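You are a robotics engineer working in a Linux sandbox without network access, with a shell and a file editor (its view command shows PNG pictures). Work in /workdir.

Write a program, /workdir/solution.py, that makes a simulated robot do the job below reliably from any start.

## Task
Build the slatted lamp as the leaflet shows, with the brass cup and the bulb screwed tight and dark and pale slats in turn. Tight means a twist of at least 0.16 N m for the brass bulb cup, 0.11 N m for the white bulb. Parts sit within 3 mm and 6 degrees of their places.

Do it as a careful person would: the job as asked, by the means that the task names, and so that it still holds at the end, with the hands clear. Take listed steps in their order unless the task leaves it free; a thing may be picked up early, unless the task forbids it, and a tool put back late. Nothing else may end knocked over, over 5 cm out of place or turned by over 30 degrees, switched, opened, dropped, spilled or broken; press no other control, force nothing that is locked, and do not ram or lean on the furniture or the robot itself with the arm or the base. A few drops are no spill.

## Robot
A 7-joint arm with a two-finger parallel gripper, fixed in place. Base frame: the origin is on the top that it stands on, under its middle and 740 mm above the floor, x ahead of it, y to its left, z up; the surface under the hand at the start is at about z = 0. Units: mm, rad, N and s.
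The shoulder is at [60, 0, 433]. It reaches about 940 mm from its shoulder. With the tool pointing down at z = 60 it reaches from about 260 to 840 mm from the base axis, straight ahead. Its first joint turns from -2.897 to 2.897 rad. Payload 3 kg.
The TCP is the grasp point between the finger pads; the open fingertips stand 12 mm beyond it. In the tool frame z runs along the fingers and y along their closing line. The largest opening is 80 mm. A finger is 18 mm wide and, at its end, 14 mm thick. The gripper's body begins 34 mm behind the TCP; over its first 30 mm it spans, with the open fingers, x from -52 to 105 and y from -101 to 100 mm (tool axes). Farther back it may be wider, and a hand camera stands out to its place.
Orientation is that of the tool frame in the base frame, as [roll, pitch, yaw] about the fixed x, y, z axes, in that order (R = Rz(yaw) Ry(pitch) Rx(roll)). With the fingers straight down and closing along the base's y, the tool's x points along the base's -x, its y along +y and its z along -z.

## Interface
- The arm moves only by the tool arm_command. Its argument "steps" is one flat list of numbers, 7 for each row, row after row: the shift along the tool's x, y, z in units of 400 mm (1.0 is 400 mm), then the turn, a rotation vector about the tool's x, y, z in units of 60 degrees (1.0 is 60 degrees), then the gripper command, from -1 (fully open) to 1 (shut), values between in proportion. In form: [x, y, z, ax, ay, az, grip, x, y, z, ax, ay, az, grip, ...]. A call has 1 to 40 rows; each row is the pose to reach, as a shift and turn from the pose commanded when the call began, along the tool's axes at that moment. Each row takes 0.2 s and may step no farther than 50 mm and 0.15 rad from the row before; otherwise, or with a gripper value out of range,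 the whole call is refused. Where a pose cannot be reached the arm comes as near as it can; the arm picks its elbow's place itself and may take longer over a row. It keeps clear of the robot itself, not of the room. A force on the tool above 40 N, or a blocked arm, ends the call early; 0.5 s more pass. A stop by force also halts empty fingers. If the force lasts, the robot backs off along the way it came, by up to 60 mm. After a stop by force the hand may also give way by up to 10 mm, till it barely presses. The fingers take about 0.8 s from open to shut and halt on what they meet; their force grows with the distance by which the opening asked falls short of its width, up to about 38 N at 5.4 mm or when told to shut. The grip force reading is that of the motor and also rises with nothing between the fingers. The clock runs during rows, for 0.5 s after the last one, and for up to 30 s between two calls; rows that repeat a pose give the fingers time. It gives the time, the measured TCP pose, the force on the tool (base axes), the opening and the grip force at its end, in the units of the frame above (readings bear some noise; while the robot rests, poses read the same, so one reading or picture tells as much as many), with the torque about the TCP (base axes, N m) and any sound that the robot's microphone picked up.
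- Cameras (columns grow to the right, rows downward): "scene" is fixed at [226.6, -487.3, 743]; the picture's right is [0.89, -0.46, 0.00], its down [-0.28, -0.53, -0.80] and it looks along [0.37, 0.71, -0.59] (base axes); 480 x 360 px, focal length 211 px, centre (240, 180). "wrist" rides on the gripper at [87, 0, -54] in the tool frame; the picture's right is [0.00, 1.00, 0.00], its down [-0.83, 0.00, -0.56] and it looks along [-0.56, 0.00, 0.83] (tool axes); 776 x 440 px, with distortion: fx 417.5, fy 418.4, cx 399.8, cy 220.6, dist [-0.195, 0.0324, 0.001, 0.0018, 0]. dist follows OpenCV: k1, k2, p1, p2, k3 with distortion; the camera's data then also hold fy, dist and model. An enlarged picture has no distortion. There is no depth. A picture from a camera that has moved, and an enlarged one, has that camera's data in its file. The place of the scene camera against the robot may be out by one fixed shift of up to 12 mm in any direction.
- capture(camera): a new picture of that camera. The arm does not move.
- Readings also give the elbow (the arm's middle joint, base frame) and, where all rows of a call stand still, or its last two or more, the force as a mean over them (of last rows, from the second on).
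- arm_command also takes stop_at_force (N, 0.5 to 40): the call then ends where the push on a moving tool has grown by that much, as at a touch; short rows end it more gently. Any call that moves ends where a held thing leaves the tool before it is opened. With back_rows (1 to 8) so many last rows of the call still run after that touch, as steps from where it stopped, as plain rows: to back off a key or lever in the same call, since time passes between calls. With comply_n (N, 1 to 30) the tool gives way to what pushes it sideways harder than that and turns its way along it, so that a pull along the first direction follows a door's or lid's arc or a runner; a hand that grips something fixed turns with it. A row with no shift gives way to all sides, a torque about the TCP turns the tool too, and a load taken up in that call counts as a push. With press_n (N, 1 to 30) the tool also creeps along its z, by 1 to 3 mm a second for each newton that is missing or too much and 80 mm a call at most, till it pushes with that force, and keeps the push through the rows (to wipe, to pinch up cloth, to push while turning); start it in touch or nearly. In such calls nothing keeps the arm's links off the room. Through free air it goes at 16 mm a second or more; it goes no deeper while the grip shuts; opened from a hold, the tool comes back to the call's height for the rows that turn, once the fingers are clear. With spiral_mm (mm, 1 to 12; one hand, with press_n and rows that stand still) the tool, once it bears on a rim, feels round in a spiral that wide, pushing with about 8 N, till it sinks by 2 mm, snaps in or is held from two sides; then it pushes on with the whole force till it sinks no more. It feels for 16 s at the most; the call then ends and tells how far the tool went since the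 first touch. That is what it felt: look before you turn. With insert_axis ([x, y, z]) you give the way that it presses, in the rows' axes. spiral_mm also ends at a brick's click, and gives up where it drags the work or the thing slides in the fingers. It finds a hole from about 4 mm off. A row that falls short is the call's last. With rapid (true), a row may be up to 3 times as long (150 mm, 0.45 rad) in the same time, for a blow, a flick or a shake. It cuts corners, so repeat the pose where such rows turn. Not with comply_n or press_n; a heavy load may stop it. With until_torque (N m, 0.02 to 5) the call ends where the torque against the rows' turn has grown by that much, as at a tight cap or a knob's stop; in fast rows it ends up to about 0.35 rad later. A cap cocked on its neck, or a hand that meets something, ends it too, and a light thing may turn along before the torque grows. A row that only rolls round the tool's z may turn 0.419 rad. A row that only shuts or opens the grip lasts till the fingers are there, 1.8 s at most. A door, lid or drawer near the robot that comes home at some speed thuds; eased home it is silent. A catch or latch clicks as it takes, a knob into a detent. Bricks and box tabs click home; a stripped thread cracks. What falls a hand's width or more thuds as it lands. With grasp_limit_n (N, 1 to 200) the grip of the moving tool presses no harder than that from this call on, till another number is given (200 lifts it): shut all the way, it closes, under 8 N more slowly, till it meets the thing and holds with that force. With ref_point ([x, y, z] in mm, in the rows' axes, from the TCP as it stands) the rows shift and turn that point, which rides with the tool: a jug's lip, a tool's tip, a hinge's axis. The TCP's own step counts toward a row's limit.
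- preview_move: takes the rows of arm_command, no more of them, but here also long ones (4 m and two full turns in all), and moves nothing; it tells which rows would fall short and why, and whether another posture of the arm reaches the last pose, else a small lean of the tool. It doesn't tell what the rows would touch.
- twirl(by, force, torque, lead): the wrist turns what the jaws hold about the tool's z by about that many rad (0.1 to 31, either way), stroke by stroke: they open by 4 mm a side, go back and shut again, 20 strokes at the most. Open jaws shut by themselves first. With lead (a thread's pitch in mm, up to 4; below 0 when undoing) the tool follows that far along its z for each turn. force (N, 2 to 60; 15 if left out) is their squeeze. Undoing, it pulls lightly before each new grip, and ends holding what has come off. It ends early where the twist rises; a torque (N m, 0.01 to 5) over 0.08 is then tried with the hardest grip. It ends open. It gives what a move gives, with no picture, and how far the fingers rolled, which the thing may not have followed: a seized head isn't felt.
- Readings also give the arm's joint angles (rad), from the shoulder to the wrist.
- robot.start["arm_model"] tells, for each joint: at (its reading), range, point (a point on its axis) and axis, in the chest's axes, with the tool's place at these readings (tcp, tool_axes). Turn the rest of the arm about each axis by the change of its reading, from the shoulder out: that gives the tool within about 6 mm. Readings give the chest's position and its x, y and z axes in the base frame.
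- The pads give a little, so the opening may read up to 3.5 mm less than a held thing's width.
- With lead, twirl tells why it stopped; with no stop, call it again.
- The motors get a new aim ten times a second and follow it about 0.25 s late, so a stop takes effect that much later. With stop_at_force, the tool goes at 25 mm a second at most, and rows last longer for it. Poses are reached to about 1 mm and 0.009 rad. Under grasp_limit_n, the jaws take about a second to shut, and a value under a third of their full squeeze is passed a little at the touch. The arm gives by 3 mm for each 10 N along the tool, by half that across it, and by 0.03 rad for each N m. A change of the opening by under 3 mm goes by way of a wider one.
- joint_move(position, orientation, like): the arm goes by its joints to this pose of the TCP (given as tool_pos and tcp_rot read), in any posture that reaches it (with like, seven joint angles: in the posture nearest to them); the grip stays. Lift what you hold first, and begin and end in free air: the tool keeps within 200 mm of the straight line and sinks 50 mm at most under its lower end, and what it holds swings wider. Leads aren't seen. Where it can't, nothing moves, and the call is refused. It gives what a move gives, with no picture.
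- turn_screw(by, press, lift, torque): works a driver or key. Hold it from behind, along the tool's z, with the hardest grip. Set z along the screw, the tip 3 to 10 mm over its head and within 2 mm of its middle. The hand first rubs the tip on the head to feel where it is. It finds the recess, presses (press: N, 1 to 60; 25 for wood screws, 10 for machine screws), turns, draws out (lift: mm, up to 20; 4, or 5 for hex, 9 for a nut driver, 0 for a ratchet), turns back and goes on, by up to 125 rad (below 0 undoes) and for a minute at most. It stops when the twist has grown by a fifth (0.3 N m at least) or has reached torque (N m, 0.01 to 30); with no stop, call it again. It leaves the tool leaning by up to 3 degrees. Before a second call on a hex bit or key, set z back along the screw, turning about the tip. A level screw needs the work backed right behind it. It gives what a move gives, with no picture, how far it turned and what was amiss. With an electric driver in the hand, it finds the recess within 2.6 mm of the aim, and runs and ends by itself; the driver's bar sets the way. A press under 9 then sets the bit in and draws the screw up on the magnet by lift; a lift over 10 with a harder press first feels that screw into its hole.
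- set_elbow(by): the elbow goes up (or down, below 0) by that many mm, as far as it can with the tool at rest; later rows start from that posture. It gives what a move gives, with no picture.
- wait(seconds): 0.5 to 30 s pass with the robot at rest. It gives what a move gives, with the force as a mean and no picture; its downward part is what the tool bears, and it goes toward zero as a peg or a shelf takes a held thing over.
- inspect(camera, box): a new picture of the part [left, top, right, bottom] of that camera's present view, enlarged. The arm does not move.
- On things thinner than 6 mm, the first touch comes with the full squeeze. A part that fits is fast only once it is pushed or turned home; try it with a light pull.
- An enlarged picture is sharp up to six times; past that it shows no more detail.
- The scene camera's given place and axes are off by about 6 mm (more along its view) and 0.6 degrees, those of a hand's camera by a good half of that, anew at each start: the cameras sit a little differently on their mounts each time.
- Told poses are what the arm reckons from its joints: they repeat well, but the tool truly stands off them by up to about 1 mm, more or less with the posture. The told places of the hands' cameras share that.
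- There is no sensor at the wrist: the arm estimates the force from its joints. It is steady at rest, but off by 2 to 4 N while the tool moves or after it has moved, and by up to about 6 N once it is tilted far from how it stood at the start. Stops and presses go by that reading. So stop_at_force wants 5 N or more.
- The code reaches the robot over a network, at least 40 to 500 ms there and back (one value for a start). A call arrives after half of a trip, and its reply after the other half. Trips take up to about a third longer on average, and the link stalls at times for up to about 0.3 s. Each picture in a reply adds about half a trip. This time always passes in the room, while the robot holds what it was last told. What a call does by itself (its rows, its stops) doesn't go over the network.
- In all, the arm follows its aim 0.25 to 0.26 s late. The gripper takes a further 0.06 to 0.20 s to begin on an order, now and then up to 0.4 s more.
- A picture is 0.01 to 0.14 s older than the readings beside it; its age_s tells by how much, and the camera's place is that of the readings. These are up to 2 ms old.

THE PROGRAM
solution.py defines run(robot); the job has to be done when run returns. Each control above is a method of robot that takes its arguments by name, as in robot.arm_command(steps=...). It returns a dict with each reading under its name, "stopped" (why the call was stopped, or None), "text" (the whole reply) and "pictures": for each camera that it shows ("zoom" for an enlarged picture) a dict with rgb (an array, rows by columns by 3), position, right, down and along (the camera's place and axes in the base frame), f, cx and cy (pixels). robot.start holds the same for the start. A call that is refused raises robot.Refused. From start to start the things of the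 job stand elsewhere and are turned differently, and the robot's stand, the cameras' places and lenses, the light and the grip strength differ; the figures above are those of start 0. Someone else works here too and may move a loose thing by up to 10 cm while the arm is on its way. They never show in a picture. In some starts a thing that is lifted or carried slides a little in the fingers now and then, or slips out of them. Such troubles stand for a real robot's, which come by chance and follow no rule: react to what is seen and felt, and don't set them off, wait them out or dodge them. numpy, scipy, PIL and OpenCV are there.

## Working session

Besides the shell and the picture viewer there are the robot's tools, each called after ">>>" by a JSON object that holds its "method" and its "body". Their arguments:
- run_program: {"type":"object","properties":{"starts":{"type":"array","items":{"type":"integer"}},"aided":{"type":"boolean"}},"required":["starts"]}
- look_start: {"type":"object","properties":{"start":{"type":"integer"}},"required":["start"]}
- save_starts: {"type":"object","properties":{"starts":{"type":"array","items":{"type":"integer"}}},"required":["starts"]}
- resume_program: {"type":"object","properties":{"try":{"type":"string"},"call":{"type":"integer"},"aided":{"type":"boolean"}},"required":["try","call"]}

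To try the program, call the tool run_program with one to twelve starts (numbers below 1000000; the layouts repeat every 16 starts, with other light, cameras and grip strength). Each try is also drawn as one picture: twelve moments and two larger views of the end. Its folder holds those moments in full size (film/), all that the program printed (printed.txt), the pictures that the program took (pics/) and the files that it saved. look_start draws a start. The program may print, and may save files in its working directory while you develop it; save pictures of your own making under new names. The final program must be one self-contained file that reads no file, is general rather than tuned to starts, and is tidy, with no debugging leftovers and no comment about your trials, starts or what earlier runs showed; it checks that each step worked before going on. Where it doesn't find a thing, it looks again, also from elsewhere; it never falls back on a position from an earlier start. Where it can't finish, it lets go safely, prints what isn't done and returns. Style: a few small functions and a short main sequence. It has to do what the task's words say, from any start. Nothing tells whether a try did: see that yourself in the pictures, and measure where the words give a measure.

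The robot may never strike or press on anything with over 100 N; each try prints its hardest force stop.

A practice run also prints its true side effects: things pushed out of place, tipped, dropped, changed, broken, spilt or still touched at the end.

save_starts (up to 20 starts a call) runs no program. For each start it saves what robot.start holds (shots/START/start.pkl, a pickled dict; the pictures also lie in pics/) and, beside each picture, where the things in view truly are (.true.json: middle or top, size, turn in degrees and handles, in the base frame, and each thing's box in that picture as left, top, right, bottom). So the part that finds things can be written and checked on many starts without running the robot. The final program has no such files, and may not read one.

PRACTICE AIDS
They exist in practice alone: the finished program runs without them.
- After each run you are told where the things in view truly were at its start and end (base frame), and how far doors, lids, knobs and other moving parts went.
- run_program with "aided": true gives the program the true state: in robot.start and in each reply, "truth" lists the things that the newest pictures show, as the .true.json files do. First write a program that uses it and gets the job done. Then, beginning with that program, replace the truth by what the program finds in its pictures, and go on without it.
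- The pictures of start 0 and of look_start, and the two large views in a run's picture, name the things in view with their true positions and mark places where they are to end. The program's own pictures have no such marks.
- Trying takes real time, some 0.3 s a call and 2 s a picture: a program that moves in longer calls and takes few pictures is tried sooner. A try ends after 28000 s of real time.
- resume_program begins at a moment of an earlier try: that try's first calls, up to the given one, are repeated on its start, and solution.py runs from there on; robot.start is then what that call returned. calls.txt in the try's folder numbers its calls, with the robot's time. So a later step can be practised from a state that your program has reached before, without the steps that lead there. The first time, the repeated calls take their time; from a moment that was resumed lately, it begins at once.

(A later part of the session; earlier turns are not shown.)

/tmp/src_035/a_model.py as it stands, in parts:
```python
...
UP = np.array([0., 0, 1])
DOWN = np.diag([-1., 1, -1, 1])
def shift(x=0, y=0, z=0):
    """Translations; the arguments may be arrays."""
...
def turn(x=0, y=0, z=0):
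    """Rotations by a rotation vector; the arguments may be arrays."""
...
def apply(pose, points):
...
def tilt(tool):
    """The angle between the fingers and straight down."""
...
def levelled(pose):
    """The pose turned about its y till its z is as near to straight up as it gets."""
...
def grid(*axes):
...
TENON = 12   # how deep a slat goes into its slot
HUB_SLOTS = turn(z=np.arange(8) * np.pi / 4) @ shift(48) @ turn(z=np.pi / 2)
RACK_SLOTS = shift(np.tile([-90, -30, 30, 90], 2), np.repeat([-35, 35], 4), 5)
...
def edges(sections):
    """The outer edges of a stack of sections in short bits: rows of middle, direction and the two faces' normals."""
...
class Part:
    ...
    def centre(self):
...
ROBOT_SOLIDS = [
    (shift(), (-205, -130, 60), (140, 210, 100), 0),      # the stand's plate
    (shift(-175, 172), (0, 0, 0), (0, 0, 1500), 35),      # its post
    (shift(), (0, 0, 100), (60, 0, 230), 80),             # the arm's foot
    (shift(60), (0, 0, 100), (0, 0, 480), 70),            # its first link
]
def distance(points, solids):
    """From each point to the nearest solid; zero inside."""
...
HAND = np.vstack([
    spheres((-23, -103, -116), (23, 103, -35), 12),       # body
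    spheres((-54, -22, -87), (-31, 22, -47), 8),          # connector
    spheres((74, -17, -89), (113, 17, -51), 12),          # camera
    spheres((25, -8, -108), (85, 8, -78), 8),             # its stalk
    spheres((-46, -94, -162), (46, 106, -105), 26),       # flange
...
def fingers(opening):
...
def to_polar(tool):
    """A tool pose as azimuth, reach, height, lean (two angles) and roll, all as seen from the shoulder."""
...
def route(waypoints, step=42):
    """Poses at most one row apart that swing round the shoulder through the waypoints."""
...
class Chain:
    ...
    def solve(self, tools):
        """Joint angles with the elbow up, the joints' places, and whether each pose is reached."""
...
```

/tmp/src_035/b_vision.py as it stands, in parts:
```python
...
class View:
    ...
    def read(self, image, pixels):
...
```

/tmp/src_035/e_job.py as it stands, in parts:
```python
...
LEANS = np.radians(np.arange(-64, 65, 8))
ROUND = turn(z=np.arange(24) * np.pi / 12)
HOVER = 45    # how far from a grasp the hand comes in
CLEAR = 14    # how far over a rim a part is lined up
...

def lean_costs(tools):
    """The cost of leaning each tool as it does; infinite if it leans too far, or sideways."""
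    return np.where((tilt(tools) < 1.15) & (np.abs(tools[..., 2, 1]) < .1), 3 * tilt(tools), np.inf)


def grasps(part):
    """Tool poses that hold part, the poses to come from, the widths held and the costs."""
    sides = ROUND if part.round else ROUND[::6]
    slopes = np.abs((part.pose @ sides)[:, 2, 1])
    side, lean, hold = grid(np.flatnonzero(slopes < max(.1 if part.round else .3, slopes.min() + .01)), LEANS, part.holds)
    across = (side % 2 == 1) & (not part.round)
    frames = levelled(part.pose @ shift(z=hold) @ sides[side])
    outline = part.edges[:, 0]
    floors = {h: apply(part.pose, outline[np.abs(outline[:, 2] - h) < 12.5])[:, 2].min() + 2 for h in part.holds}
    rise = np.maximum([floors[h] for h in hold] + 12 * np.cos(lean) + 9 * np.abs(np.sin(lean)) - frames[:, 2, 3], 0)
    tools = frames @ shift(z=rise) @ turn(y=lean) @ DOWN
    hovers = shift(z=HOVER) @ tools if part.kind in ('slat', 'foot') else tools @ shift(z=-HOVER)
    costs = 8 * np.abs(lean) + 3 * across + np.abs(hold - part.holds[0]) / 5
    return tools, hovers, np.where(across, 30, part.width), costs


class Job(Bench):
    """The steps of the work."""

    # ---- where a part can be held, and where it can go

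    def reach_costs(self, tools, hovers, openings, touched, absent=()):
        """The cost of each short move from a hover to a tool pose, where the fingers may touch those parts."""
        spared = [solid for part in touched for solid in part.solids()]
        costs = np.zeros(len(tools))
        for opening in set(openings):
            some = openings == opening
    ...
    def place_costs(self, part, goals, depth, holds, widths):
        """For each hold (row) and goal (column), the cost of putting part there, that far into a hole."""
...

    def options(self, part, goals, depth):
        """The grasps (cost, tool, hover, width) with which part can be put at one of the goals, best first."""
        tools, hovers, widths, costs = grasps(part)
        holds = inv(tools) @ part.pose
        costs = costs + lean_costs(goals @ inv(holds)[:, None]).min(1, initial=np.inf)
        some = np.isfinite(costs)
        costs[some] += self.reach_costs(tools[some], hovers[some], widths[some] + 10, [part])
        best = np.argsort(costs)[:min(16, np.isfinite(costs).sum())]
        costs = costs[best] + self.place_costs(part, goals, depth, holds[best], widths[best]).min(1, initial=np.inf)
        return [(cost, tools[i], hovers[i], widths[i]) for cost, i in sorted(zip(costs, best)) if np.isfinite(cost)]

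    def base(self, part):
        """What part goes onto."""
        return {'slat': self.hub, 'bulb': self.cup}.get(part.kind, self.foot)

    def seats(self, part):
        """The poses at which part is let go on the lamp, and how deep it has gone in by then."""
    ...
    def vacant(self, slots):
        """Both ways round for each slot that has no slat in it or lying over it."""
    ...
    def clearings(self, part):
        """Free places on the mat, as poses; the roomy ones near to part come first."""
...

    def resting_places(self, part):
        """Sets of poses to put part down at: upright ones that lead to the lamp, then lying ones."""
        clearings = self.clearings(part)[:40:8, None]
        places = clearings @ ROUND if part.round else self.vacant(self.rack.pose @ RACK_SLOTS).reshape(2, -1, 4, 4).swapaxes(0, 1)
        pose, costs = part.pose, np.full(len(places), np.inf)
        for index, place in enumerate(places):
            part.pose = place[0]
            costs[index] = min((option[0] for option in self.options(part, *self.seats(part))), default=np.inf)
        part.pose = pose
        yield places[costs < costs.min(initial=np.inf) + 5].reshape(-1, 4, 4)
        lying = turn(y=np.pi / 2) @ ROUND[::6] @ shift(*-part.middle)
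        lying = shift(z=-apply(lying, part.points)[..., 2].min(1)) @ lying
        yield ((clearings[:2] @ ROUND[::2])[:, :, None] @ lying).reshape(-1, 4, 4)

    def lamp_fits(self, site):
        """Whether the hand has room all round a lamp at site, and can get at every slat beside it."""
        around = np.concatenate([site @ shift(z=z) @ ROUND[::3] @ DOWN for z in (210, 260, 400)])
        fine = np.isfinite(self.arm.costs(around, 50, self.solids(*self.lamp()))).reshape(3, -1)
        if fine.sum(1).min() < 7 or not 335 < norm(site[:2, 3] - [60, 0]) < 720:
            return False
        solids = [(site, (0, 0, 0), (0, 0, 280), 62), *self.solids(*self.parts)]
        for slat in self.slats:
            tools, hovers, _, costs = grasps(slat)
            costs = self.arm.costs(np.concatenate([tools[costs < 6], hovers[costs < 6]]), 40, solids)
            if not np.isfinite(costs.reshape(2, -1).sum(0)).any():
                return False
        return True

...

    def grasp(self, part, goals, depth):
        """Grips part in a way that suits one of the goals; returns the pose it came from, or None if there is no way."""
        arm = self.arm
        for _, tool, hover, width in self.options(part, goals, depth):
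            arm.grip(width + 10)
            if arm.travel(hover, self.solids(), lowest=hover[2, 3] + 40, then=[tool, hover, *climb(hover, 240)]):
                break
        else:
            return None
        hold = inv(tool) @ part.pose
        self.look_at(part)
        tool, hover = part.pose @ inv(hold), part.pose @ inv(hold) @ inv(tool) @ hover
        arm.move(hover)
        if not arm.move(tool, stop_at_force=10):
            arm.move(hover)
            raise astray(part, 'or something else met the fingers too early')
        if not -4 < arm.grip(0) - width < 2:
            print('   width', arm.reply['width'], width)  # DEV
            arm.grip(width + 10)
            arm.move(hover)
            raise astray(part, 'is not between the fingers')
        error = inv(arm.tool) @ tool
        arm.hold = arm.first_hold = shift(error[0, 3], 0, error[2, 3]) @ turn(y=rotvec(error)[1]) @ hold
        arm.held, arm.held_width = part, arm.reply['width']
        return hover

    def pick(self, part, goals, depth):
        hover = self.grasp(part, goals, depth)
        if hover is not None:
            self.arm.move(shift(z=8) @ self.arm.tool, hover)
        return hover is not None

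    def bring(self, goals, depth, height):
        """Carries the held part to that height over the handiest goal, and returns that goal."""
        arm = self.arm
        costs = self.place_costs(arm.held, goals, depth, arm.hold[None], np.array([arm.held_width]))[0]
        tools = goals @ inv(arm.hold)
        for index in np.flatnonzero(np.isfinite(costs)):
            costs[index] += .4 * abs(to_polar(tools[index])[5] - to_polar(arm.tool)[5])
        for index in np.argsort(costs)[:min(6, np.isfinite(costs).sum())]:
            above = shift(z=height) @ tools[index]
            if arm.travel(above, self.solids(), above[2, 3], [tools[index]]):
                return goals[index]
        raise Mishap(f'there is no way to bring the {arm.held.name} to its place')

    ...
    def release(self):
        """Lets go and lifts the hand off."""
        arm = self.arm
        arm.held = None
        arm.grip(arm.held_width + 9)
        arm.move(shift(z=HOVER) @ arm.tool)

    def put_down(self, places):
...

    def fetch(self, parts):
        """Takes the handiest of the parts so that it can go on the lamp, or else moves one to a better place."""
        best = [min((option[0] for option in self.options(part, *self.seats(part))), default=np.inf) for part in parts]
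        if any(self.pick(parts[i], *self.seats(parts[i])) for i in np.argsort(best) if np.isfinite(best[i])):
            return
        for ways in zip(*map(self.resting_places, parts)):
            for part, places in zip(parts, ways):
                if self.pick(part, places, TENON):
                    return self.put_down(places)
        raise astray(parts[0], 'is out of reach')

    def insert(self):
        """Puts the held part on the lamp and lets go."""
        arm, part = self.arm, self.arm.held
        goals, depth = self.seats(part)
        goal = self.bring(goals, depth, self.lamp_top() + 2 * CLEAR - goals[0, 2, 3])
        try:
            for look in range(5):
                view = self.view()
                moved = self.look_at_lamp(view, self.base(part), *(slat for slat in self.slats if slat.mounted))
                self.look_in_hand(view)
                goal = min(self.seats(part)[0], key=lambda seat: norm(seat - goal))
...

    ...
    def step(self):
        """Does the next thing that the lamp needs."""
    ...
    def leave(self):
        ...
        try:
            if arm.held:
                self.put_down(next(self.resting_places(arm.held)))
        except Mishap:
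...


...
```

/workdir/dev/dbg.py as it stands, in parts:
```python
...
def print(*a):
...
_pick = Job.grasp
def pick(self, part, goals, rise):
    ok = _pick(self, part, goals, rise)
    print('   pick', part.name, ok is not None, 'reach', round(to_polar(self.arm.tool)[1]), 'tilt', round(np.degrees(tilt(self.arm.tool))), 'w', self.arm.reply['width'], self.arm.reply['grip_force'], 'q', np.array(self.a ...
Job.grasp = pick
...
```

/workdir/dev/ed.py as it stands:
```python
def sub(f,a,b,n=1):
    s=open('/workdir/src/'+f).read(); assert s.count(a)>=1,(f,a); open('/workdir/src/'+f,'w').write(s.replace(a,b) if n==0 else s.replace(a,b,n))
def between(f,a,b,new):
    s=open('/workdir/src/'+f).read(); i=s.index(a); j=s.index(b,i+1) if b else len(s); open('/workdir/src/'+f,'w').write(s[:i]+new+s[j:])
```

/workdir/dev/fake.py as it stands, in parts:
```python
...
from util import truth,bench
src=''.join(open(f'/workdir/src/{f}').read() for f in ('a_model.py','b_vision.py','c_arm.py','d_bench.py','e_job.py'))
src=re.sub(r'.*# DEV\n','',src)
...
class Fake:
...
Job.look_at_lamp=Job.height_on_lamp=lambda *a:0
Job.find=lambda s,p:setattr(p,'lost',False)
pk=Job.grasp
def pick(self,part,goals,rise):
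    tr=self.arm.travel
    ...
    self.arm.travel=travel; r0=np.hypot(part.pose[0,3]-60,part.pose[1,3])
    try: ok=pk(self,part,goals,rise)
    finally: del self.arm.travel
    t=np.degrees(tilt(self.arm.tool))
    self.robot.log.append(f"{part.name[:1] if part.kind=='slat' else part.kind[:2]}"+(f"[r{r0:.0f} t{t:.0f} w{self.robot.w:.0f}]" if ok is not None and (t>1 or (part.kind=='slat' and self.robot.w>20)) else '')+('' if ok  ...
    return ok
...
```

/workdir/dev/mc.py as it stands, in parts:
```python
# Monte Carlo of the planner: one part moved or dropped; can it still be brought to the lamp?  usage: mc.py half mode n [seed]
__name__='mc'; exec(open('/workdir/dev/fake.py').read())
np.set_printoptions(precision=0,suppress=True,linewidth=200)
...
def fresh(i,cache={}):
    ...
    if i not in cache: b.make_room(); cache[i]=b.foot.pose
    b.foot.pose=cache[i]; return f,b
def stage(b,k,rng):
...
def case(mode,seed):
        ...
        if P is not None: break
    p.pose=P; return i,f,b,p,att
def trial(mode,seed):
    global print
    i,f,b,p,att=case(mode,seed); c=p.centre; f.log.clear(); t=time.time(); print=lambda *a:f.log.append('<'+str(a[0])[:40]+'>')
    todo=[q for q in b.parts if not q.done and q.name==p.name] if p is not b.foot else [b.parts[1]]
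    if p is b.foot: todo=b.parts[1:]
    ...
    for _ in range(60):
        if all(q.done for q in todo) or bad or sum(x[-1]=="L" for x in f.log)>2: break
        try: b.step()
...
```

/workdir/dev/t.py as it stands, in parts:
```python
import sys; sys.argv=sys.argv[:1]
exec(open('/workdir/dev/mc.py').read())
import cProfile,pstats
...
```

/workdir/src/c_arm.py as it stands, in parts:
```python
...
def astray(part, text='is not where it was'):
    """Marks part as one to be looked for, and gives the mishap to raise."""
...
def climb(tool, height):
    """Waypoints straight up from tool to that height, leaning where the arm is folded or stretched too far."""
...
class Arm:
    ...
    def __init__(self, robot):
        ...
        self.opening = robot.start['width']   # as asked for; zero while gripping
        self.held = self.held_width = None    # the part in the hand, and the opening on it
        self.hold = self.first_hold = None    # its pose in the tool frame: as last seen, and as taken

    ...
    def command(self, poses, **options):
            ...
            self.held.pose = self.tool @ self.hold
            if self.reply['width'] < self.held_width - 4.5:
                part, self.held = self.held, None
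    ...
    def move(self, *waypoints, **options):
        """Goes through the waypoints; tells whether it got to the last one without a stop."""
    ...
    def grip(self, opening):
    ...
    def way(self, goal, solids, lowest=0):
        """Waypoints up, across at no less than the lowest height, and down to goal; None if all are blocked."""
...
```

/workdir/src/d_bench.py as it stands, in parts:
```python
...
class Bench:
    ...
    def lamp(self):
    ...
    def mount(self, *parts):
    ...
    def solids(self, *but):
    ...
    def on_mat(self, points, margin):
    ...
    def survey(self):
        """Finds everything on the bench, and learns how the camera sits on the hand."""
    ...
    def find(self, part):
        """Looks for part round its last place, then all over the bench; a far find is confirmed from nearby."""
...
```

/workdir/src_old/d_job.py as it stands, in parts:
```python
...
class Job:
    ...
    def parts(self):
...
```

View /workdir/dev/a.png

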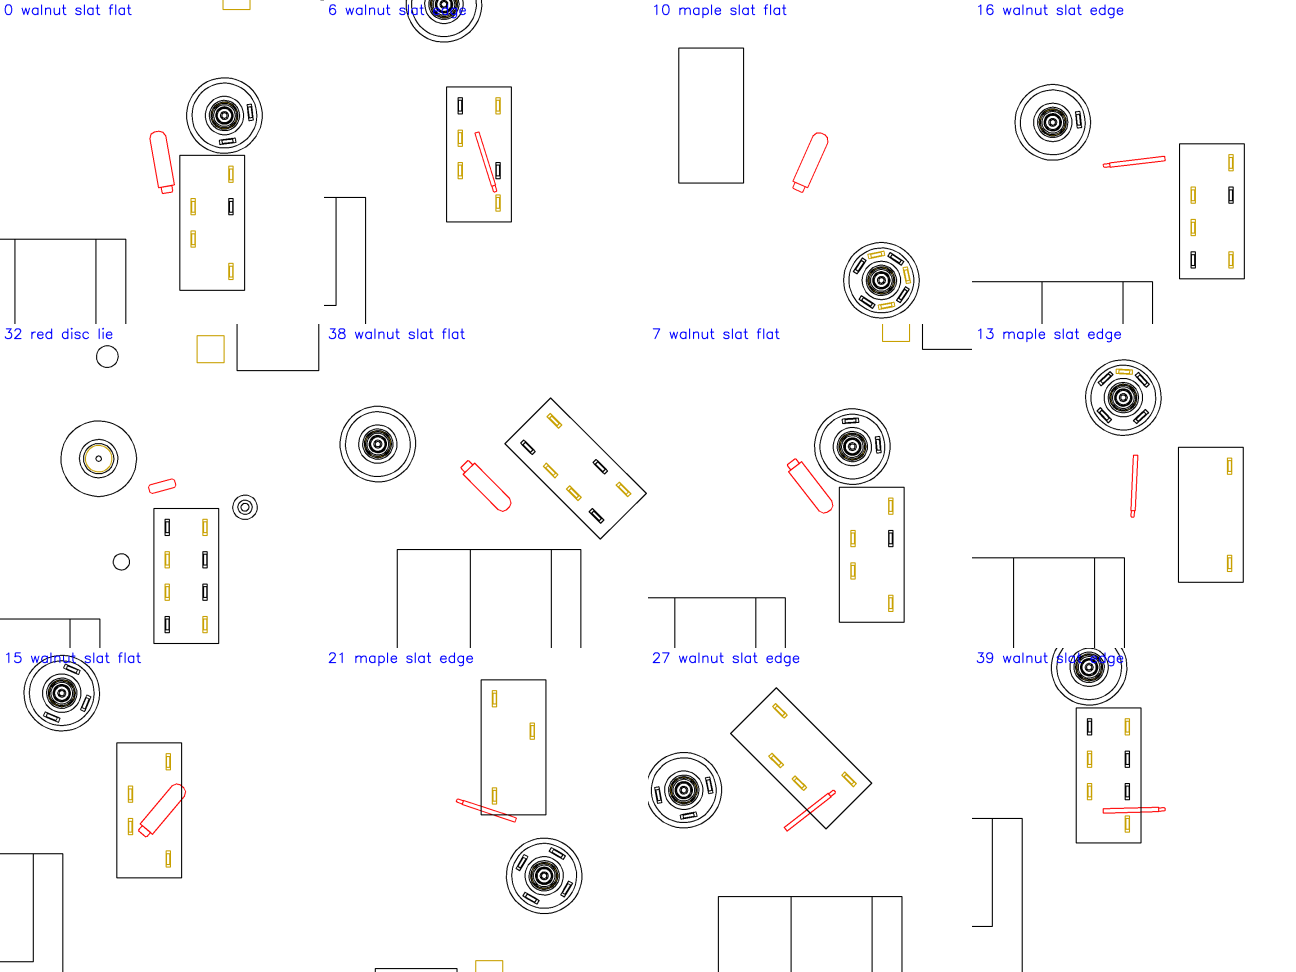

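```bash
cd /workdir && python3 - <<'E'
exec(open('dev/ed.py').read())
between('e_job.py','def lean_costs','class Job','''def lean_costs(tools):
    """The cost of leaning each tool as it does; infinite if it leans too far, ahead or sideways."""
    return np.where((tilt(tools) < 1.15) & (np.abs(tools[..., 2, 1]) < .4), 3 * tilt(tools), np.inf)


def grasps(part, rough=False):
    """Tool poses that hold part, the poses to come from, the widths held and the costs.

    Rough ones are only good for moving a fallen part: they are anywhere along it, and askew.
    """
    sides = ROUND if part.round else ROUND[::6]
    slopes = np.abs((part.pose @ sides)[:, 2, 1])
    sides = sides[slopes < max(.1 if part.round else .3, slopes.min() + .01)]
    holds = np.linspace(8, part.height - 8, int(part.height / 15)) if rough else part.holds
    side, lean, hold, skew = grid(range(len(sides)), LEANS[::1 + rough], holds, SKEWS if rough and len(sides) < 9 else 0)
    frames = levelled(part.pose @ shift(z=hold) @ sides[side])
    outline = part.edges[:, 0]
    floors = {h: apply(part.pose, outline[np.abs(outline[:, 2] - h) < 12.5])[:, 2].min() + 2 for h in holds}
    rise = np.maximum([floors[h] for h in hold] + 12 * np.cos(lean) + 9 * np.abs(np.sin(lean)) - frames[:, 2, 3], 0)
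    tools = frames @ shift(z=rise) @ turn(z=skew) @ turn(y=lean) @ DOWN
    hovers = shift(z=HOVER) @ tools if part.kind in ('slat', 'foot') else tools @ shift(z=-HOVER)
    if rough:
        x, y, z = np.moveaxis(apply(inv(tools) @ part.pose, part.skin), -1, 0)
        widths = 10 * np.ceil(np.max(np.abs(y) * (np.abs(x) < 14) * (z < 16), 1) / 5)
        costs = 4 * np.abs(lean) + 8 * np.abs(skew) + np.abs(hold - part.middle[2]) / 15
        return tools, hovers, widths, np.where((widths > 0) & (widths <= 70), costs, np.inf)
    across = (np.abs(sides[side, 0, 1]) > .5) & (not part.round)
    return tools, hovers, np.where(across, 30, part.width), 8 * np.abs(lean) + 3 * across + np.abs(hold - holds[0]) / 5


''')
sub('e_job.py',"ROUND = turn(z=np.arange(24) * np.pi / 12)\n","SKEWS = np.radians(np.arange(-75, 91, 15))\nROUND = turn(z=np.arange(24) * np.pi / 12)\n")
sub('e_job.py','''    def options(self, part, goals, depth):''','''    def options(self, part, goals, depth, rough=False):''')
sub('e_job.py','''        tools, hovers, widths, costs = grasps(part)
        holds = inv(tools) @ part.pose
''','''        tools, hovers, widths, costs = grasps(part, rough)
        holds = inv(tools) @ part.pose
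''')
between('e_job.py','    def resting_places','    def lamp_fits','''    def resting_places(self, part):
        """Upright poses to put part down at, from which it can go on the lamp: the handiest ones, then the others."""
        slots = self.vacant(self.rack.pose @ RACK_SLOTS).reshape(2, -1, 4, 4).swapaxes(0, 1)
        places = self.clearings(part)[:40:8, None] @ ROUND if part.round else slots
        pose, costs = part.pose, np.full(len(places), np.inf)
        for index, place in enumerate(places):
            part.pose = place[0]
            costs[index] = self.handiness(part)
        part.pose, best = pose, costs < costs.min(initial=np.inf) + 5
        return places[best].reshape(-1, 4, 4), places[np.isfinite(costs) & ~best].reshape(-1, 4, 4)

    def lying_places(self, part):
        """Poses to lay part down at in the open. A slat held on edge is let go leaning, so that it falls flat."""
        rolls = ROUND[::6] if part.round else turn(z=np.radians([20, 90, 200, 270]))
        lying = turn(y=np.pi / 2) @ rolls @ shift(*-part.middle)
        lying = shift(z=-apply(lying, part.points)[..., 2].min(1)) @ lying
        return ((self.clearings(part)[:16:8, None] @ ROUND[::3])[:, :, None] @ lying).reshape(-1, 4, 4)

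''')
sub('e_job.py','''    def base(self, part):''','''    def handiness(self, part):
        """The least cost of taking part from where it is to the lamp."""
        return min((option[0] for option in self.options(part, *self.seats(part))), default=np.inf)

    def base(self, part):''')
sub('e_job.py','''    def grasp(self, part, goals, depth):''','''    def grasp(self, part, goals, depth, rough=False):''')
sub('e_job.py','''in self.options(part, goals, depth):
            arm.grip''','''in self.options(part, goals, depth, rough):
            arm.grip''')
sub('e_job.py','''        if not -4 < arm.grip(0) - width < 2:''','''        if not (5 if rough else width - 4) < arm.grip(0) < width + 2:''')
sub('e_job.py','''        arm.held, arm.held_width = part, arm.reply['width']''','''        arm.held, arm.least_width = part, 4 if rough else arm.reply['width'] - 4.5''')
sub('e_job.py','''    def pick(self, part, goals, depth):
        hover = self.grasp(part, goals, depth)''','''    def pick(self, part, goals, depth, rough=False):
        hover = self.grasp(part, goals, depth, rough)''')
sub('e_job.py',"np.array([arm.held_width])","np.array([arm.reply['width']])")
sub('e_job.py',"arm.grip(arm.held_width + 9)","arm.grip(arm.reply['width'] + 9)")
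sub('c_arm.py',"""        self.held = self.held_width = None    # the part in the hand, and the opening on it""","""        self.held = self.least_width = None   # the part in the hand, and the opening under which it is gone""")
sub('c_arm.py',"self.reply['width'] < self.held_width - 4.5","self.reply['width'] < self.least_width")
between('e_job.py','    def fetch','    def insert','''    def stand_up(self, part):
        """Moves part to a handier place, upright; tells whether there was a way."""
        for places in self.resting_places(part):
            if self.pick(part, places, TENON):
                self.put_down(places)
                return True
        return False

    def haul(self, part):
        """Lays part down in the open, held in whatever way the hand can get at it; tells whether there was one."""
        arm, places = self.arm, self.lying_places(part)
        if not self.pick(part, places, 0, rough=True):
            return False
        arm.move(self.bring(places, 0, HOVER) @ inv(arm.hold), stop_at_force=8)
        self.release()
        part.lost = True
        return True

    def clear_way(self, part):
        """Moves the standing slat that is nearest to part to a slot farther off; tells whether there was one."""
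        slots = self.vacant(self.rack.pose @ RACK_SLOTS)
        gaps = norm(slots[:, :2, 3] - part.centre[:2], axis=1)
        for gap, index in sorted((norm((slat.centre - part.centre)[:2]), i) for i, slat in enumerate(self.slats)):
            slat, places = self.slats[index], slots[gaps > max(gap + 15, gaps.max(initial=0) - 30)]
            if slat is not part and not slat.mounted and gap < 150 and self.pick(slat, places, TENON):
                self.put_down(places)
                return True
        return False

    def fetch(self, parts):
        """Takes the handiest of the parts so that it can go on the lamp, or else makes one of them handier."""
        costs = [self.handiness(part) for part in parts]
        if any(self.pick(parts[i], *self.seats(parts[i])) for i in np.argsort(costs) if np.isfinite(costs[i])):
            return
        if not any(remedy(part) for remedy in (self.stand_up, self.haul, self.clear_way) for part in parts):
            raise astray(parts[0], 'is out of reach')

''')
sub('e_job.py',"self.put_down(next(self.resting_places(arm.held)))","self.put_down(self.resting_places(arm.held)[0])")
E
python3 - <<'E'
s=open('/workdir/dev/fake.py').read()
s=s.replace("def pick(self,part,goals,rise):","def pick(self,part,goals,rise,rough=False):").replace("pk(self,part,goals,rise)","pk(self,part,goals,rise,rough)")
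s=s.replace("    self.robot.log.append(f\"{part.name[:1]","    if rough: self.robot.log.append('R')\n    self.robot.log.append(f\"{part.name[:1]")
s=s.replace("Job.find=lambda s,p:setattr(p,'lost',False)","""def find(s,p):
    p.lost=False
    if p.kind=='slat' and .2<abs(p.pose[2,1])<.9:
        p.pose=p.pose@turn(z=np.radians(70)); p.pose=shift(z=-apply(p.pose,p.points)[:,2].min())@p.pose
Job.find=find""")
open('/workdir/dev/fake.py','w').write(s)
s=open('/workdir/dev/mc.py').read()
s=s.replace("    p.pose=P; return i,f,b,p,att","""    p.pose=P
    for q in b.slats:
        if q.name==p.name and q is not p and not q.mounted and distance(apply(q.pose,q.skin),p.solids()).min()>15:
            q.pose=b.vacant(b.hub.pose@HUB_SLOTS[int(p.colour=='maple')::2])[0]; b.mount(q); q.done=True
    return i,f,b,p,att""")
s=s.replace('sum(x[-1]=="L" for x in f.log)>2','f.log.count("R")>4')
open('/workdir/dev/mc.py','w').write(s)
s=open('/workdir/dev/dbg.py').read()
s=s.replace("def pick(self, part, goals, rise):\n    ok = _pick(self, part, goals, rise)\n    print('   pick',","def pick(self, part, goals, rise, rough=False):\n    ok = _pick(self, part, goals, rise, rough)\n    print('rough' if rough else '   pick',")
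open('/workdir/dev/dbg.py','w').write(s)
E
time bash dev/par.sh dev/mc.py drop 0,6,10,16,32,38,7,13,15,21,23,27,39
```

```text
ok   0 L 13 walnut slat flat [ 283. -198.    4.] r 298 8s w! w! R w[r266 t32 w70] w[r376 t32 w30]
FAIL 10 L 12 maple slat flat [694. 107.   4.] r 643 15s m! m! R m! <the maple slat is out of reach>
FAIL 32 L 14 red disc lie [ 386. -246.   25.] r 408 103s di! di! R di di! di! R di di! di! R di di! di! R di di! di! R di
FAIL 7 L 15 walnut slat flat [ 347. -176.    4.] r 336 27s w! w! R w[r361 t32 w40] w! w! R w[r443 t0 w30] w! w! R w[r443 t0 w40] w! w! R w[r443 t0 w40] w! w! R w[r443 t0 w40]
ok   15 L 14 walnut slat flat [ 220. -314.   21.] r 353 6s w! w! R w[r300 t0 w40] w[r401 t32 w30]
FAIL 23 L 0 walnut slat edge [514.  11.  15.] r 454 24s w! w! R w w! w! R w[r529 t0 w30] w! w! R w[r542 t0 w30] w! w! R w[r542 t0 w30] w! w! R w[r542 t0 w30]
ok   39 L 15 walnut slat edge [ 155. -337.   32.] r 351 8s w! w! R w w[r505 t40 w30]
ok   6 L 7 walnut slat edge [ 206. -353.   32.] r 382 8s w w! w! R w[r381 t0 w30] w[r387 t32 w30]
FAIL 16 L 8 walnut slat edge [361. -96.  15.] r 316 24s w! w! R w! m! <the walnut slat is out of reach>
FAIL 38 L 3 walnut slat flat [257.  45.   4.] r 202 31s w! w! R w[r253 t32 w40] w! w! R w[r480 t0 w40] w! w! R w[r429 t0 w40] w! w! R w[r429 t0 w40] w! w! R w[r429 t0 w40]
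ok   13 L 14 maple slat edge [ 273. -148.   15.] r 259 14s m! m! R m m[r545 t32 w30] ->445 m
FAIL 21 L 4 maple slat edge [564. 440.  32.] r 669 8s m[r679 t8 w8] m! m! R m! <the maple slat is out of reach>
ok   27 L 0 walnut slat edge [300.  40.  32.] r 243 7s w! w! R w[r275 t16 w10] w[r424 t32 w30]
real	3m21.408s
user	4m55.242s
sys	0m6.713s
```

```bash
cd /workdir && cat > dev/t.py <<'E'
import sys; A=sys.argv; sys.argv=sys.argv[:1]
exec(open('/workdir/dev/mc.py').read())
np.set_printoptions(precision=2)
def why(b,tools,opening,solids,spared=(),load=None):
    arm=b.arm; angles,joints,reached=arm.chain.solve(tools)
    forearm = joints[:, 4, None] + np.linspace(0, .6, 4)[:, None] * (joints[:, 3] - joints[:, 4])[:, None]
    body, tips = apply(tools, HAND[:, :3]), fingers(opening)
    G=[distance(forearm, solids) - 72, body[..., 2] - HAND[:, 3], distance(body, [*solids, *spared]) - HAND[:, 3], distance(apply(tools, tips[:, :3])+3*UP, solids) - tips[:, 3]]
    return reached,np.array([g.min(1) for g in G]).T,angles
if __name__=='mc' and len(A)>1:
  for s in map(int,A[1:]):
    i,f,b,p,att=case('drop',s)
    print('case',s,p.name,p.pose[:3,3],p.pose[:3,2],'foot',b.foot.pose[:2,3],'rack',b.rack.pose[:2,3],b.rack.pose[:2,0], 'tool',b.arm.tool[:3,3])
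    for k in range(2):
        t,h,w,c=grasps(p); rc=b.reach_costs(t,h,w+10,[p]); print(' grasps',len(t),np.isfinite(rc).sum(),'best leans',sorted({round(np.degrees(np.arcsin(-x[:3,2]@p.pose[:3,2]))) for x in t[np.isfinite(rc)]}))
        for pl in b.resting_places(p):
            o=b.options(p,pl,12); print(' places',len(pl),'options',len(o))
            for c,tool,hover,w in o[:2]: print('   way',b.arm.way(hover,b.solids(),hover[2,3]+40) is not None)
        pl=b.lying_places(p); o=b.options(p,pl,0,True); print(' lying',len(pl),len(o),[b.arm.way(x[2],b.solids(),x[2][2,3]+40) is not None for x in o[:3]])
        try: b.step(); b.step()
        except Mishap as e: print(e); break
        print(' now',p.pose[:3,3],p.pose[:3,2])
E
python3 dev/t.py 10 32 7 23 38 21
```

```text
case 10 maple slat [641.4  130.33   4.  ] [ 0.91 -0.41  0.  ] foot [475. -25.] rack [780. 290.] [1. 0.] tool [475.   -25.   207.85]
 grasps 34 12 best leans [-48, -40, -8, 0, 8, 16, 24]
 places 12 options 0
 places 4 options 0
 lying 64 10 [False, False, False]
the maple slat is out of reach
case 32 red disc [ 393.76 -243.49   25.  ] [-0.96 -0.26  0.  ] foot [ 437. -128.] rack [ 220. -290.] [-1.  0.] tool [ 461.  -151.1  420. ]
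 grasps 68 3 best leans [-8, 0]
 places 120 options 0
 places 0 options 0
 lying 64 15 [True, False, True]
 now [ 493. -315.   25.] [-1.  0.  0.]
 grasps 68 33 best leans [-56, -48, -40, -32, -24, -16, -8, 0, 8, 16]
 places 120 options 0
 places 0 options 0
 lying 64 16 [True, False, True]
 now [ 493. -315.   25.] [-1.  0.  0.]
case 7 walnut slat [ 392.19 -140.71    4.  ] [-0.79 -0.61  0.  ] foot [ 420. -254.] rack [ 220. -290.] [-1.  0.] tool [ 420.6 -210.4  420. ]
 grasps 34 0 best leans []
 places 4 options 0
 places 4 options 0
 lying 64 16 [True, False, False]
 now [502.5  25.    4. ] [-1. -0.  0.]
 grasps 34 14 best leans [-48, -40, -32, -24, -16, -8, 0, 8]
 places 4 options 0
 places 4 options 0
 lying 64 16 [True, True, True]
 now [502.5  25.    4. ] [-1.  0.  0.]
case 23 walnut slat [552.24  53.8   15.  ] [-0.66 -0.75  0.  ] foot [337. 274.] rack [396.    56.75] [-0.71 -0.71] tool [479.4 288.9 420. ]
 grasps 34 7 best leans [-8, 0, 8, 16]
 places 4 options 0
 places 4 options 0
 lying 64 16 [True, True, True]
 now [586.92  43.54   4.  ] [-0. -1.  0.]
 grasps 34 13 best leans [-48, -40, -32, -24, -16, -8, 0, 8, 16]
 places 4 options 0
 places 4 options 0
 lying 64 16 [True, True, True]
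 now [601.06  29.4    4.  ] [-0. -1.  0.]
case 38 walnut slat [297.98  85.76   4.  ] [-0.71 -0.7   0.  ] foot [335. 246.] rack [ 289.88 -120.25] [-0.71 -0.71] tool [359.3 316.4 420. ]
 grasps 34 5 best leans [-40, -32, -24]
 places 6 options 0
 places 2 options 0
 lying 64 16 [True, True, True]
 now [538.29  35.31   4.  ] [-1. -0.  0.]
 grasps 34 14 best leans [-48, -40, -32, -24, -16, -8, 0, 8]
 places 6 options 0
 places 2 options 0
 lying 64 16 [True, True, True]
 now [466.65 135.24   4.  ] [ 0. -1.  0.]
case 21 maple slat [581.86 494.98  32.  ] [-0.32 -0.95  0.  ] foot [442. 333.] rack [680. 390.] [1. 0.] tool [152.6 497.1 420. ]
 grasps 34 0 best leans []
 places 12 options 0
 places 2 options 0
 lying 64 0 []
 now [581.86 494.98  32.  ] [-0.32 -0.95  0.  ]
 grasps 34 0 best leans []
 places 14 options 0
 places 2 options 0
 lying 64 0 []
the maple slat is out of reach
```

```bash
cd /workdir && python3 - <<'E'
exec(open('dev/ed.py').read())
between('e_job.py','    def resting_places','    def lamp_fits','''    def ranked(self, part, places, goals, depth):
        """Of sets of poses for part, those from which it can go on to the goals: the handiest ones, and the others."""
        pose, costs = part.pose, np.zeros(len(places))
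        for index, place in enumerate(places):
            part.pose = place[0]
            costs[index] = self.handiness(part, goals, depth)
        part.pose, best = pose, costs < costs.min(initial=np.inf) + 5
        return places[best].reshape(-1, 4, 4), places[np.isfinite(costs) & ~best].reshape(-1, 4, 4)

    def standing_places(self, part):
        """Where part can be put down upright, on its way to the lamp."""
        slots = self.vacant(self.rack.pose @ RACK_SLOTS).reshape(2, -1, 4, 4).swapaxes(0, 1)
        return self.ranked(part, self.clearings(part)[:40:8, None] @ ROUND if part.round else slots, *self.seats(part))

    def lying_places(self, part):
        """Where part can be laid down, to be stood up next. A slat held on edge is let go leaning, to fall flat."""
        rolls = ROUND[::6] if part.round else turn(z=np.radians([90, 270, 20, 200]))
        lying = turn(y=np.pi / 2) @ rolls @ shift(*-part.middle)
        lying = shift(z=-apply(lying, part.points)[..., 2].min(1)) @ lying
        places = (self.clearings(part)[:36:12, None] @ ROUND[::3]).reshape(-1, 1, 4, 4) @ lying
        return self.ranked(part, places, np.concatenate([self.seats(part)[0], *self.standing_places(part)]), TENON)

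''')
between('e_job.py','    def handiness','    def base','''    def handiness(self, part, goals, depth):
        return min((option[0] for option in self.options(part, goals, depth)), default=np.inf)

''')
sub('e_job.py',"costs = [self.handiness(part) for part in parts]","costs = [self.handiness(part, *self.seats(part)) for part in parts]")
sub('e_job.py',"self.resting_places(","self.standing_places(",0)
between('e_job.py','    def haul','    def clear_way','''    def haul(self, part):
        """Lays part down in the open, held in whatever way the hand can get at it; tells whether there was one."""
        for places in self.lying_places(part):
            if self.pick(part, places, 0, rough=True):
                self.arm.move(self.bring(places, 0, HOVER) @ inv(self.arm.hold), stop_at_force=8)
                self.release()
                part.lost = True
                return True
        return False

''')
E
sed -i 's/    b.foot.pose=cache\[i\]; return f,b/    b.foot.pose=cache[i]; b.arm.move(shift(z=250)@b.arm.tool if b.arm.tool[2,3]<300 else b.arm.tool); b.arm.move(from_polar(0,400,420)); return f,b/' dev/mc.py
cat > dev/t2.py <<'E'
import sys; sys.argv=sys.argv[:1]
exec(open('/workdir/dev/t.py').read())
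i,f,b,p,att=case('drop',21)
t,h,w,c=grasps(p); r,G,a=why(b,t,18,b.solids(p),p.solids())
for x in zip(t[:,:3,3],r,G,a): print(*x)
E
python3 dev/t2.py | sed -n '13,22p'; time bash dev/par.sh dev/mc.py drop 10,16,32,38,7,23
```

```text
[549.46 398.26  33.02] True [-38.62  53.74 -12.     5.91] [ 0.72  1.02 -0.01  1.53 -0.18  0.84 -3.54]
[549.46 398.26  33.02] True [-71.36  53.74 -26.     5.91] [ 0.53  0.94  0.17  1.89  0.3   0.1  -0.93]
[549.46 398.26  32.14] True [-60.92  65.15  -5.45   5.51] [ 0.65  0.98  0.05  1.65 -0.19  0.64 -3.55]
[549.46 398.26  32.14] True [-66.28  65.15 -26.     5.51] [ 0.64  0.93  0.05  1.83  0.15  0.26 -0.73]
[549.46 398.26  32.  ] True [-72.    67.    -8.73   6.  ] [ 0.55  0.95  0.13  1.75 -0.24  0.45 -3.55]
[549.46 398.26  32.  ] True [-68.38  67.    -9.85   6.  ] [ 0.68  0.95 -0.    1.76 -0.    0.44 -0.56]
[549.46 398.26  32.14] True [-72.    65.15 -26.     5.51] [ 0.44  0.96  0.21  1.83 -0.31  0.27 -3.55]
[549.46 398.26  32.14] True [-63.14  65.15  -5.45   5.51] [ 0.7   0.98 -0.01  1.65 -0.11  0.64 -0.46]
[549.46 398.26  33.02] True [-58.59  63.16 -26.     5.91] [ 0.33  0.98  0.28  1.88 -0.38  0.1  -3.55]
[549.46 398.26  33.02] True [-38.69  63.16 -12.     5.91] [ 0.72  1.02 -0.01  1.53 -0.18  0.84 -0.4 ]
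ok   10 L 12 maple slat flat [694. 107.   4.] r 643 20s m! m! R m[r596 t16 w40] m[r655 t32 w30] ->274 m
ok   32 L 14 red disc lie [ 386. -246.   25.] r 408 84s di! di! R di di[r474 t32 w50]
ok   7 L 15 walnut slat flat [ 347. -176.    4.] r 336 10s w! w! R w[r361 t32 w40] w[r492 t48 w30]
ok   16 L 8 walnut slat edge [361. -96.  15.] r 316 15s w! w! R w[r297 t16 w10] w[r465 t32 w30] ->191 w
ok   38 L 3 walnut slat flat [257.  45.   4.] r 202 11s w! w! R w[r253 t32 w40] w[r644 t40 w30]
ok   23 L 0 walnut slat edge [514.  11.  15.] r 454 14s w! w! R w w[r668 t32 w30] ->329 w
real	2m1.063s
user	2m39.105s
sys	0m5.926s
```

```bash
cd /workdir && export OMP_NUM_THREADS=1 OPENBLAS_NUM_THREADS=1 && (timeout 560 python3 dev/mc.py 0 drop 40:400 > /tmp/mc_a.txt 2>&1 & timeout 560 python3 dev/mc.py 1 move 0:600 > /tmp/mc_b.txt 2>&1; wait); for f in /tmp/mc_a.txt /tmp/mc_b.txt; do wc -l $f; grep -v "^ok" $f; done
```

```text
38 /tmp/mc_a.txt
FAIL 40 L 8 walnut slat flat [ 383. -203.   21.] r 382 11s w! w! R w[r426 t0 w40] w[r657 t32 w30] <there is no way to bring the walnut slat>
FAIL 92 L 7 walnut slat flat [ 344. -316.   21.] r 424 8s w! w! R w[r397 t16 w40] w[r437 t32 w30] <there is no way to bring the walnut slat>
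26 /tmp/mc_b.txt
FAIL 17 L 11 brass cup up [924. 248.  24.] r 899 100s cu! cu! R cu! R cu! <the brass cup is out of reach>
FAIL 27 L 0 birch hub up [638. 654.   8.] r 873 47s hu! hu! R hu! R hu! <the birch hub is out of reach>
```

```bash
cd /workdir && cat > dev/t2.py <<'E'
import sys; sys.argv=sys.argv[:1]
exec(open('/workdir/dev/t.py').read())
rng=np.random.default_rng(0); R={}
for i in range(16):
    f=Fake(i); b=Job(f); b.survey()
    print(i,[round(norm(p.centre[:2]-[60,0])) for p in b.parts[:8]])
    for p in b.parts[:8]:
        a=rng.uniform(0,6.28,500); xy=p.centre[:2]+rng.uniform(50,100,(500,1))*np.c_[np.cos(a),np.sin(a)]
        xy=xy[b.on_mat(np.c_[xy,a*0],20)]
        r=norm(xy-[60,0],axis=1); R.setdefault(p.kind,[]).append([(r>850).mean(),(r>880).mean(),(distance(np.c_[xy,a[:len(xy)]*0+80],ROBOT_SOLIDS)<30).mean()])
for k in R: print(k,np.mean(R[k],0)*100)
for s in (40,92):
    i,f,b,p,att=case('drop',s)
    try:
        for _ in range(6): b.step()
    except Mishap as e: print(e)
    arm=b.arm; goals,depth=b.seats(p); c=b.place_costs(p,goals,depth,arm.hold[None],np.array([30]))[0]; print(c, b.foot.pose[:2,3])
    T=goals[np.argmin(c)]@inv(arm.hold); print(to_polar(T),to_polar(arm.tool))
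    t=shift(z=np.array([0,26,60,100,156,200]))@T
    for x in zip(*why(b,t,30,b.solids())): print(*x)
    t=route([arm.tool,*climb(arm.tool,400)],25)
    for x in zip(*why(b,t,30,b.solids())): print('  ',*x)
E
python3 dev/t2.py
```

```text
0 [390, 820, 572, 676, 569, 824, 443, 635]
1 [460, 421, 600, 613, 810, 790, 542, 463]
2 [369, 642, 514, 519, 552, 685, 605, 429]
3 [369, 424, 571, 222, 541, 750, 510, 335]
4 [507, 309, 232, 564, 361, 391, 460, 646]
5 [430, 550, 568, 306, 656, 843, 465, 590]
6 [484, 507, 588, 663, 636, 782, 588, 767]
7 [517, 507, 681, 485, 374, 720, 288, 571]
8 [305, 616, 540, 674, 759, 792, 800, 486]
9 [639, 334, 293, 454, 118, 291, 344, 448]
10 [369, 698, 498, 437, 492, 824, 534, 550]
11 [489, 624, 652, 313, 501, 725, 803, 611]
12 [545, 338, 457, 573, 415, 193, 576, 513]
13 [440, 568, 673, 364, 419, 563, 461, 627]
14 [398, 450, 708, 578, 584, 768, 252, 491]
15 [441, 580, 291, 831, 639, 809, 638, 554]
foot [0. 0. 0.]
cone [2.4  1.12 0.74]
ball [0. 0. 2.]
disc [2.64 1.64 0.4 ]
spool [1.84 0.55 3.65]
hub [12.6   5.45  2.73]
cup [3.74 1.01 0.14]
bulb [0.26 0.   0.  ]
there is no way to bring the walnut slat to its place
[ inf 4.24] [435.  55.]
[  0.02 413.08 251.     0.8    0.62   2.23] [ -0.73 577.54  61.95   0.37  -0.42   3.87]
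True [159.09 186.73  60.84  28.45] [-0.24  0.38  0.    2.14  0.54  1.53 -2.78]
True [177.14 212.73  68.06  28.64] [-0.25  0.33  0.    2.14  0.54  1.57 -2.75]
True [192.19 246.73  85.57  43.17] [-0.25  0.26  0.    2.14  0.54  1.64 -2.72]
True [195.02 286.73 110.82  74.02] [-0.26  0.2   0.    2.12  0.54  1.71 -2.68]
True [202.52 342.73 152.52 125.82] [-0.27  0.12  0.    2.07  0.54  1.82 -2.62]
True [210.91 386.73 177.61 168.36] [-0.27  0.07  0.    2.02  0.55  1.91 -2.57]
   True [ 48.17  88.71  46.87 112.39] [-1.48  0.98  0.5   2.12 -0.88 -0.15 -3.48]
   True [ 56.66 101.21  56.71 112.39] [-1.5   0.95  0.52  2.14 -0.85 -0.13 -3.5 ]
   True [ 74.76 125.29  71.82 113.8 ] [-1.55  0.9   0.58  2.19 -0.81 -0.1  -3.54]
   True [ 95.33 149.37  84.   119.74] [-1.61  0.85  0.65  2.22 -0.79 -0.06 -3.55]
   True [116.94 173.46  84.   129.6 ] [-1.67  0.81  0.72  2.25 -0.78 -0.02 -3.55]
   True [139.09 197.54  84.   142.03] [-1.74  0.78  0.81  2.28 -0.77  0.03 -3.55]
   True [152.82 221.62  84.   149.  ] [-1.82  0.75  0.89  2.3  -0.76  0.08 -3.55]
   True [152.87 245.7   84.   149.  ] [-1.9   0.73  0.99  2.31 -0.74  0.14 -3.55]
   True [152.92 269.78  84.   149.  ] [-1.98  0.72  1.08  2.33 -0.73  0.19 -3.55]
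   True [152.97 293.86  84.   149.  ] [-2.05  0.71  1.18  2.33 -0.71  0.25 -3.55]
   False [153.19 317.94  84.   149.  ] [-2.12  0.71  1.27  2.33 -0.69  0.3  -3.55]
   False [161.54 342.02  84.   149.  ] [-1.93  0.28  1.19  2.35  0.46  0.31 -3.95]
   False [168.1 366.1  84.  149. ] [-1.25  0.08  0.5   2.31  0.8   0.47 -3.95]
   False [170.85 390.19  84.   149.  ] [-0.98  0.03  0.21  2.29  0.79  0.53 -3.95]
   False [173.94 414.27  84.   149.  ] [-0.78 -0.01  0.    2.28  0.74  0.58 -3.95]
there is no way to bring the walnut slat to its place
[ inf 4.07] [ 498. -275.]
[ -0.57 577.85 251.     0.09   1.01   3.05] [ -0.   425.    61.95  -0.56  -0.     1.57]
True [113.85 186.73  60.84  28.45] [-0.6   1.1   0.    0.86  0.07  2.2  -3.07]
True [133.44 212.73  68.06  28.64] [-0.6   1.07  0.    0.85  0.07  2.24 -3.07]
True [157.46 246.73  85.57  43.17] [-0.6   1.04  0.    0.81  0.07  2.3  -3.06]
True [181.77 286.73 110.82  74.02] [-0.6   1.03  0.    0.73  0.08  2.39 -3.05]
False [152.61 342.73 152.52 125.82] [-0.62  1.16  0.09  0.35  0.04  2.64 -3.  ]
False [ -9.96 386.73 177.61 168.36] [-0.78  1.59  0.22  0.12  0.7   3.06 -2.21]
   True [162.38  88.71 151.65 196.99] [ 0.16  0.57 -0.06  2.38 -1.15  0.58 -0.37]
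   True [157.97 101.21 153.67 200.2 ] [ 0.15  0.53 -0.05  2.4  -1.13  0.59 -0.39]
   True [150.23 125.29 160.08 205.15] [ 0.15  0.46 -0.04  2.43 -1.09  0.62 -0.44]
   True [143.63 149.37 162.23 202.13] [ 0.14  0.38 -0.03  2.46 -1.04  0.65 -0.5 ]
   True [138.29 173.46 162.24 201.64] [ 0.14  0.31 -0.02  2.49 -0.99  0.67 -0.56]
   True [134.31 197.54 164.19 202.81] [ 0.14  0.24 -0.01  2.51 -0.94  0.71 -0.62]
   True [131.77 221.62 169.35 206.71] [ 0.15  0.17 -0.01  2.53 -0.88  0.74 -0.68]
   True [130.65 245.7  177.44 211.47] [ 0.15  0.1  -0.01  2.54 -0.84  0.78 -0.73]
   True [130.9  269.78 188.13 211.47] [ 0.16  0.04 -0.01  2.55 -0.79  0.83 -0.79]
   True [132.44 293.86 201.01 212.01] [ 0.17 -0.03 -0.01  2.55 -0.75  0.88 -0.84]
   True [135.13 317.94 215.72 215.02] [ 0.18 -0.08 -0.    2.54 -0.71  0.93 -0.89]
   True [138.84 342.02 231.92 220.58] [ 0.19 -0.13 -0.    2.53 -0.68  0.98 -0.93]
   True [143.44 366.1  249.34 228.5 ] [ 0.19 -0.18 -0.    2.52 -0.65  1.03 -0.98]
   True [148.81 390.19 252.34 238.56] [ 0.2  -0.22 -0.    2.49 -0.63  1.09 -1.01]
   True [154.83 414.27 252.34 250.49] [ 0.21 -0.26 -0.    2.47 -0.61  1.14 -1.05]
```

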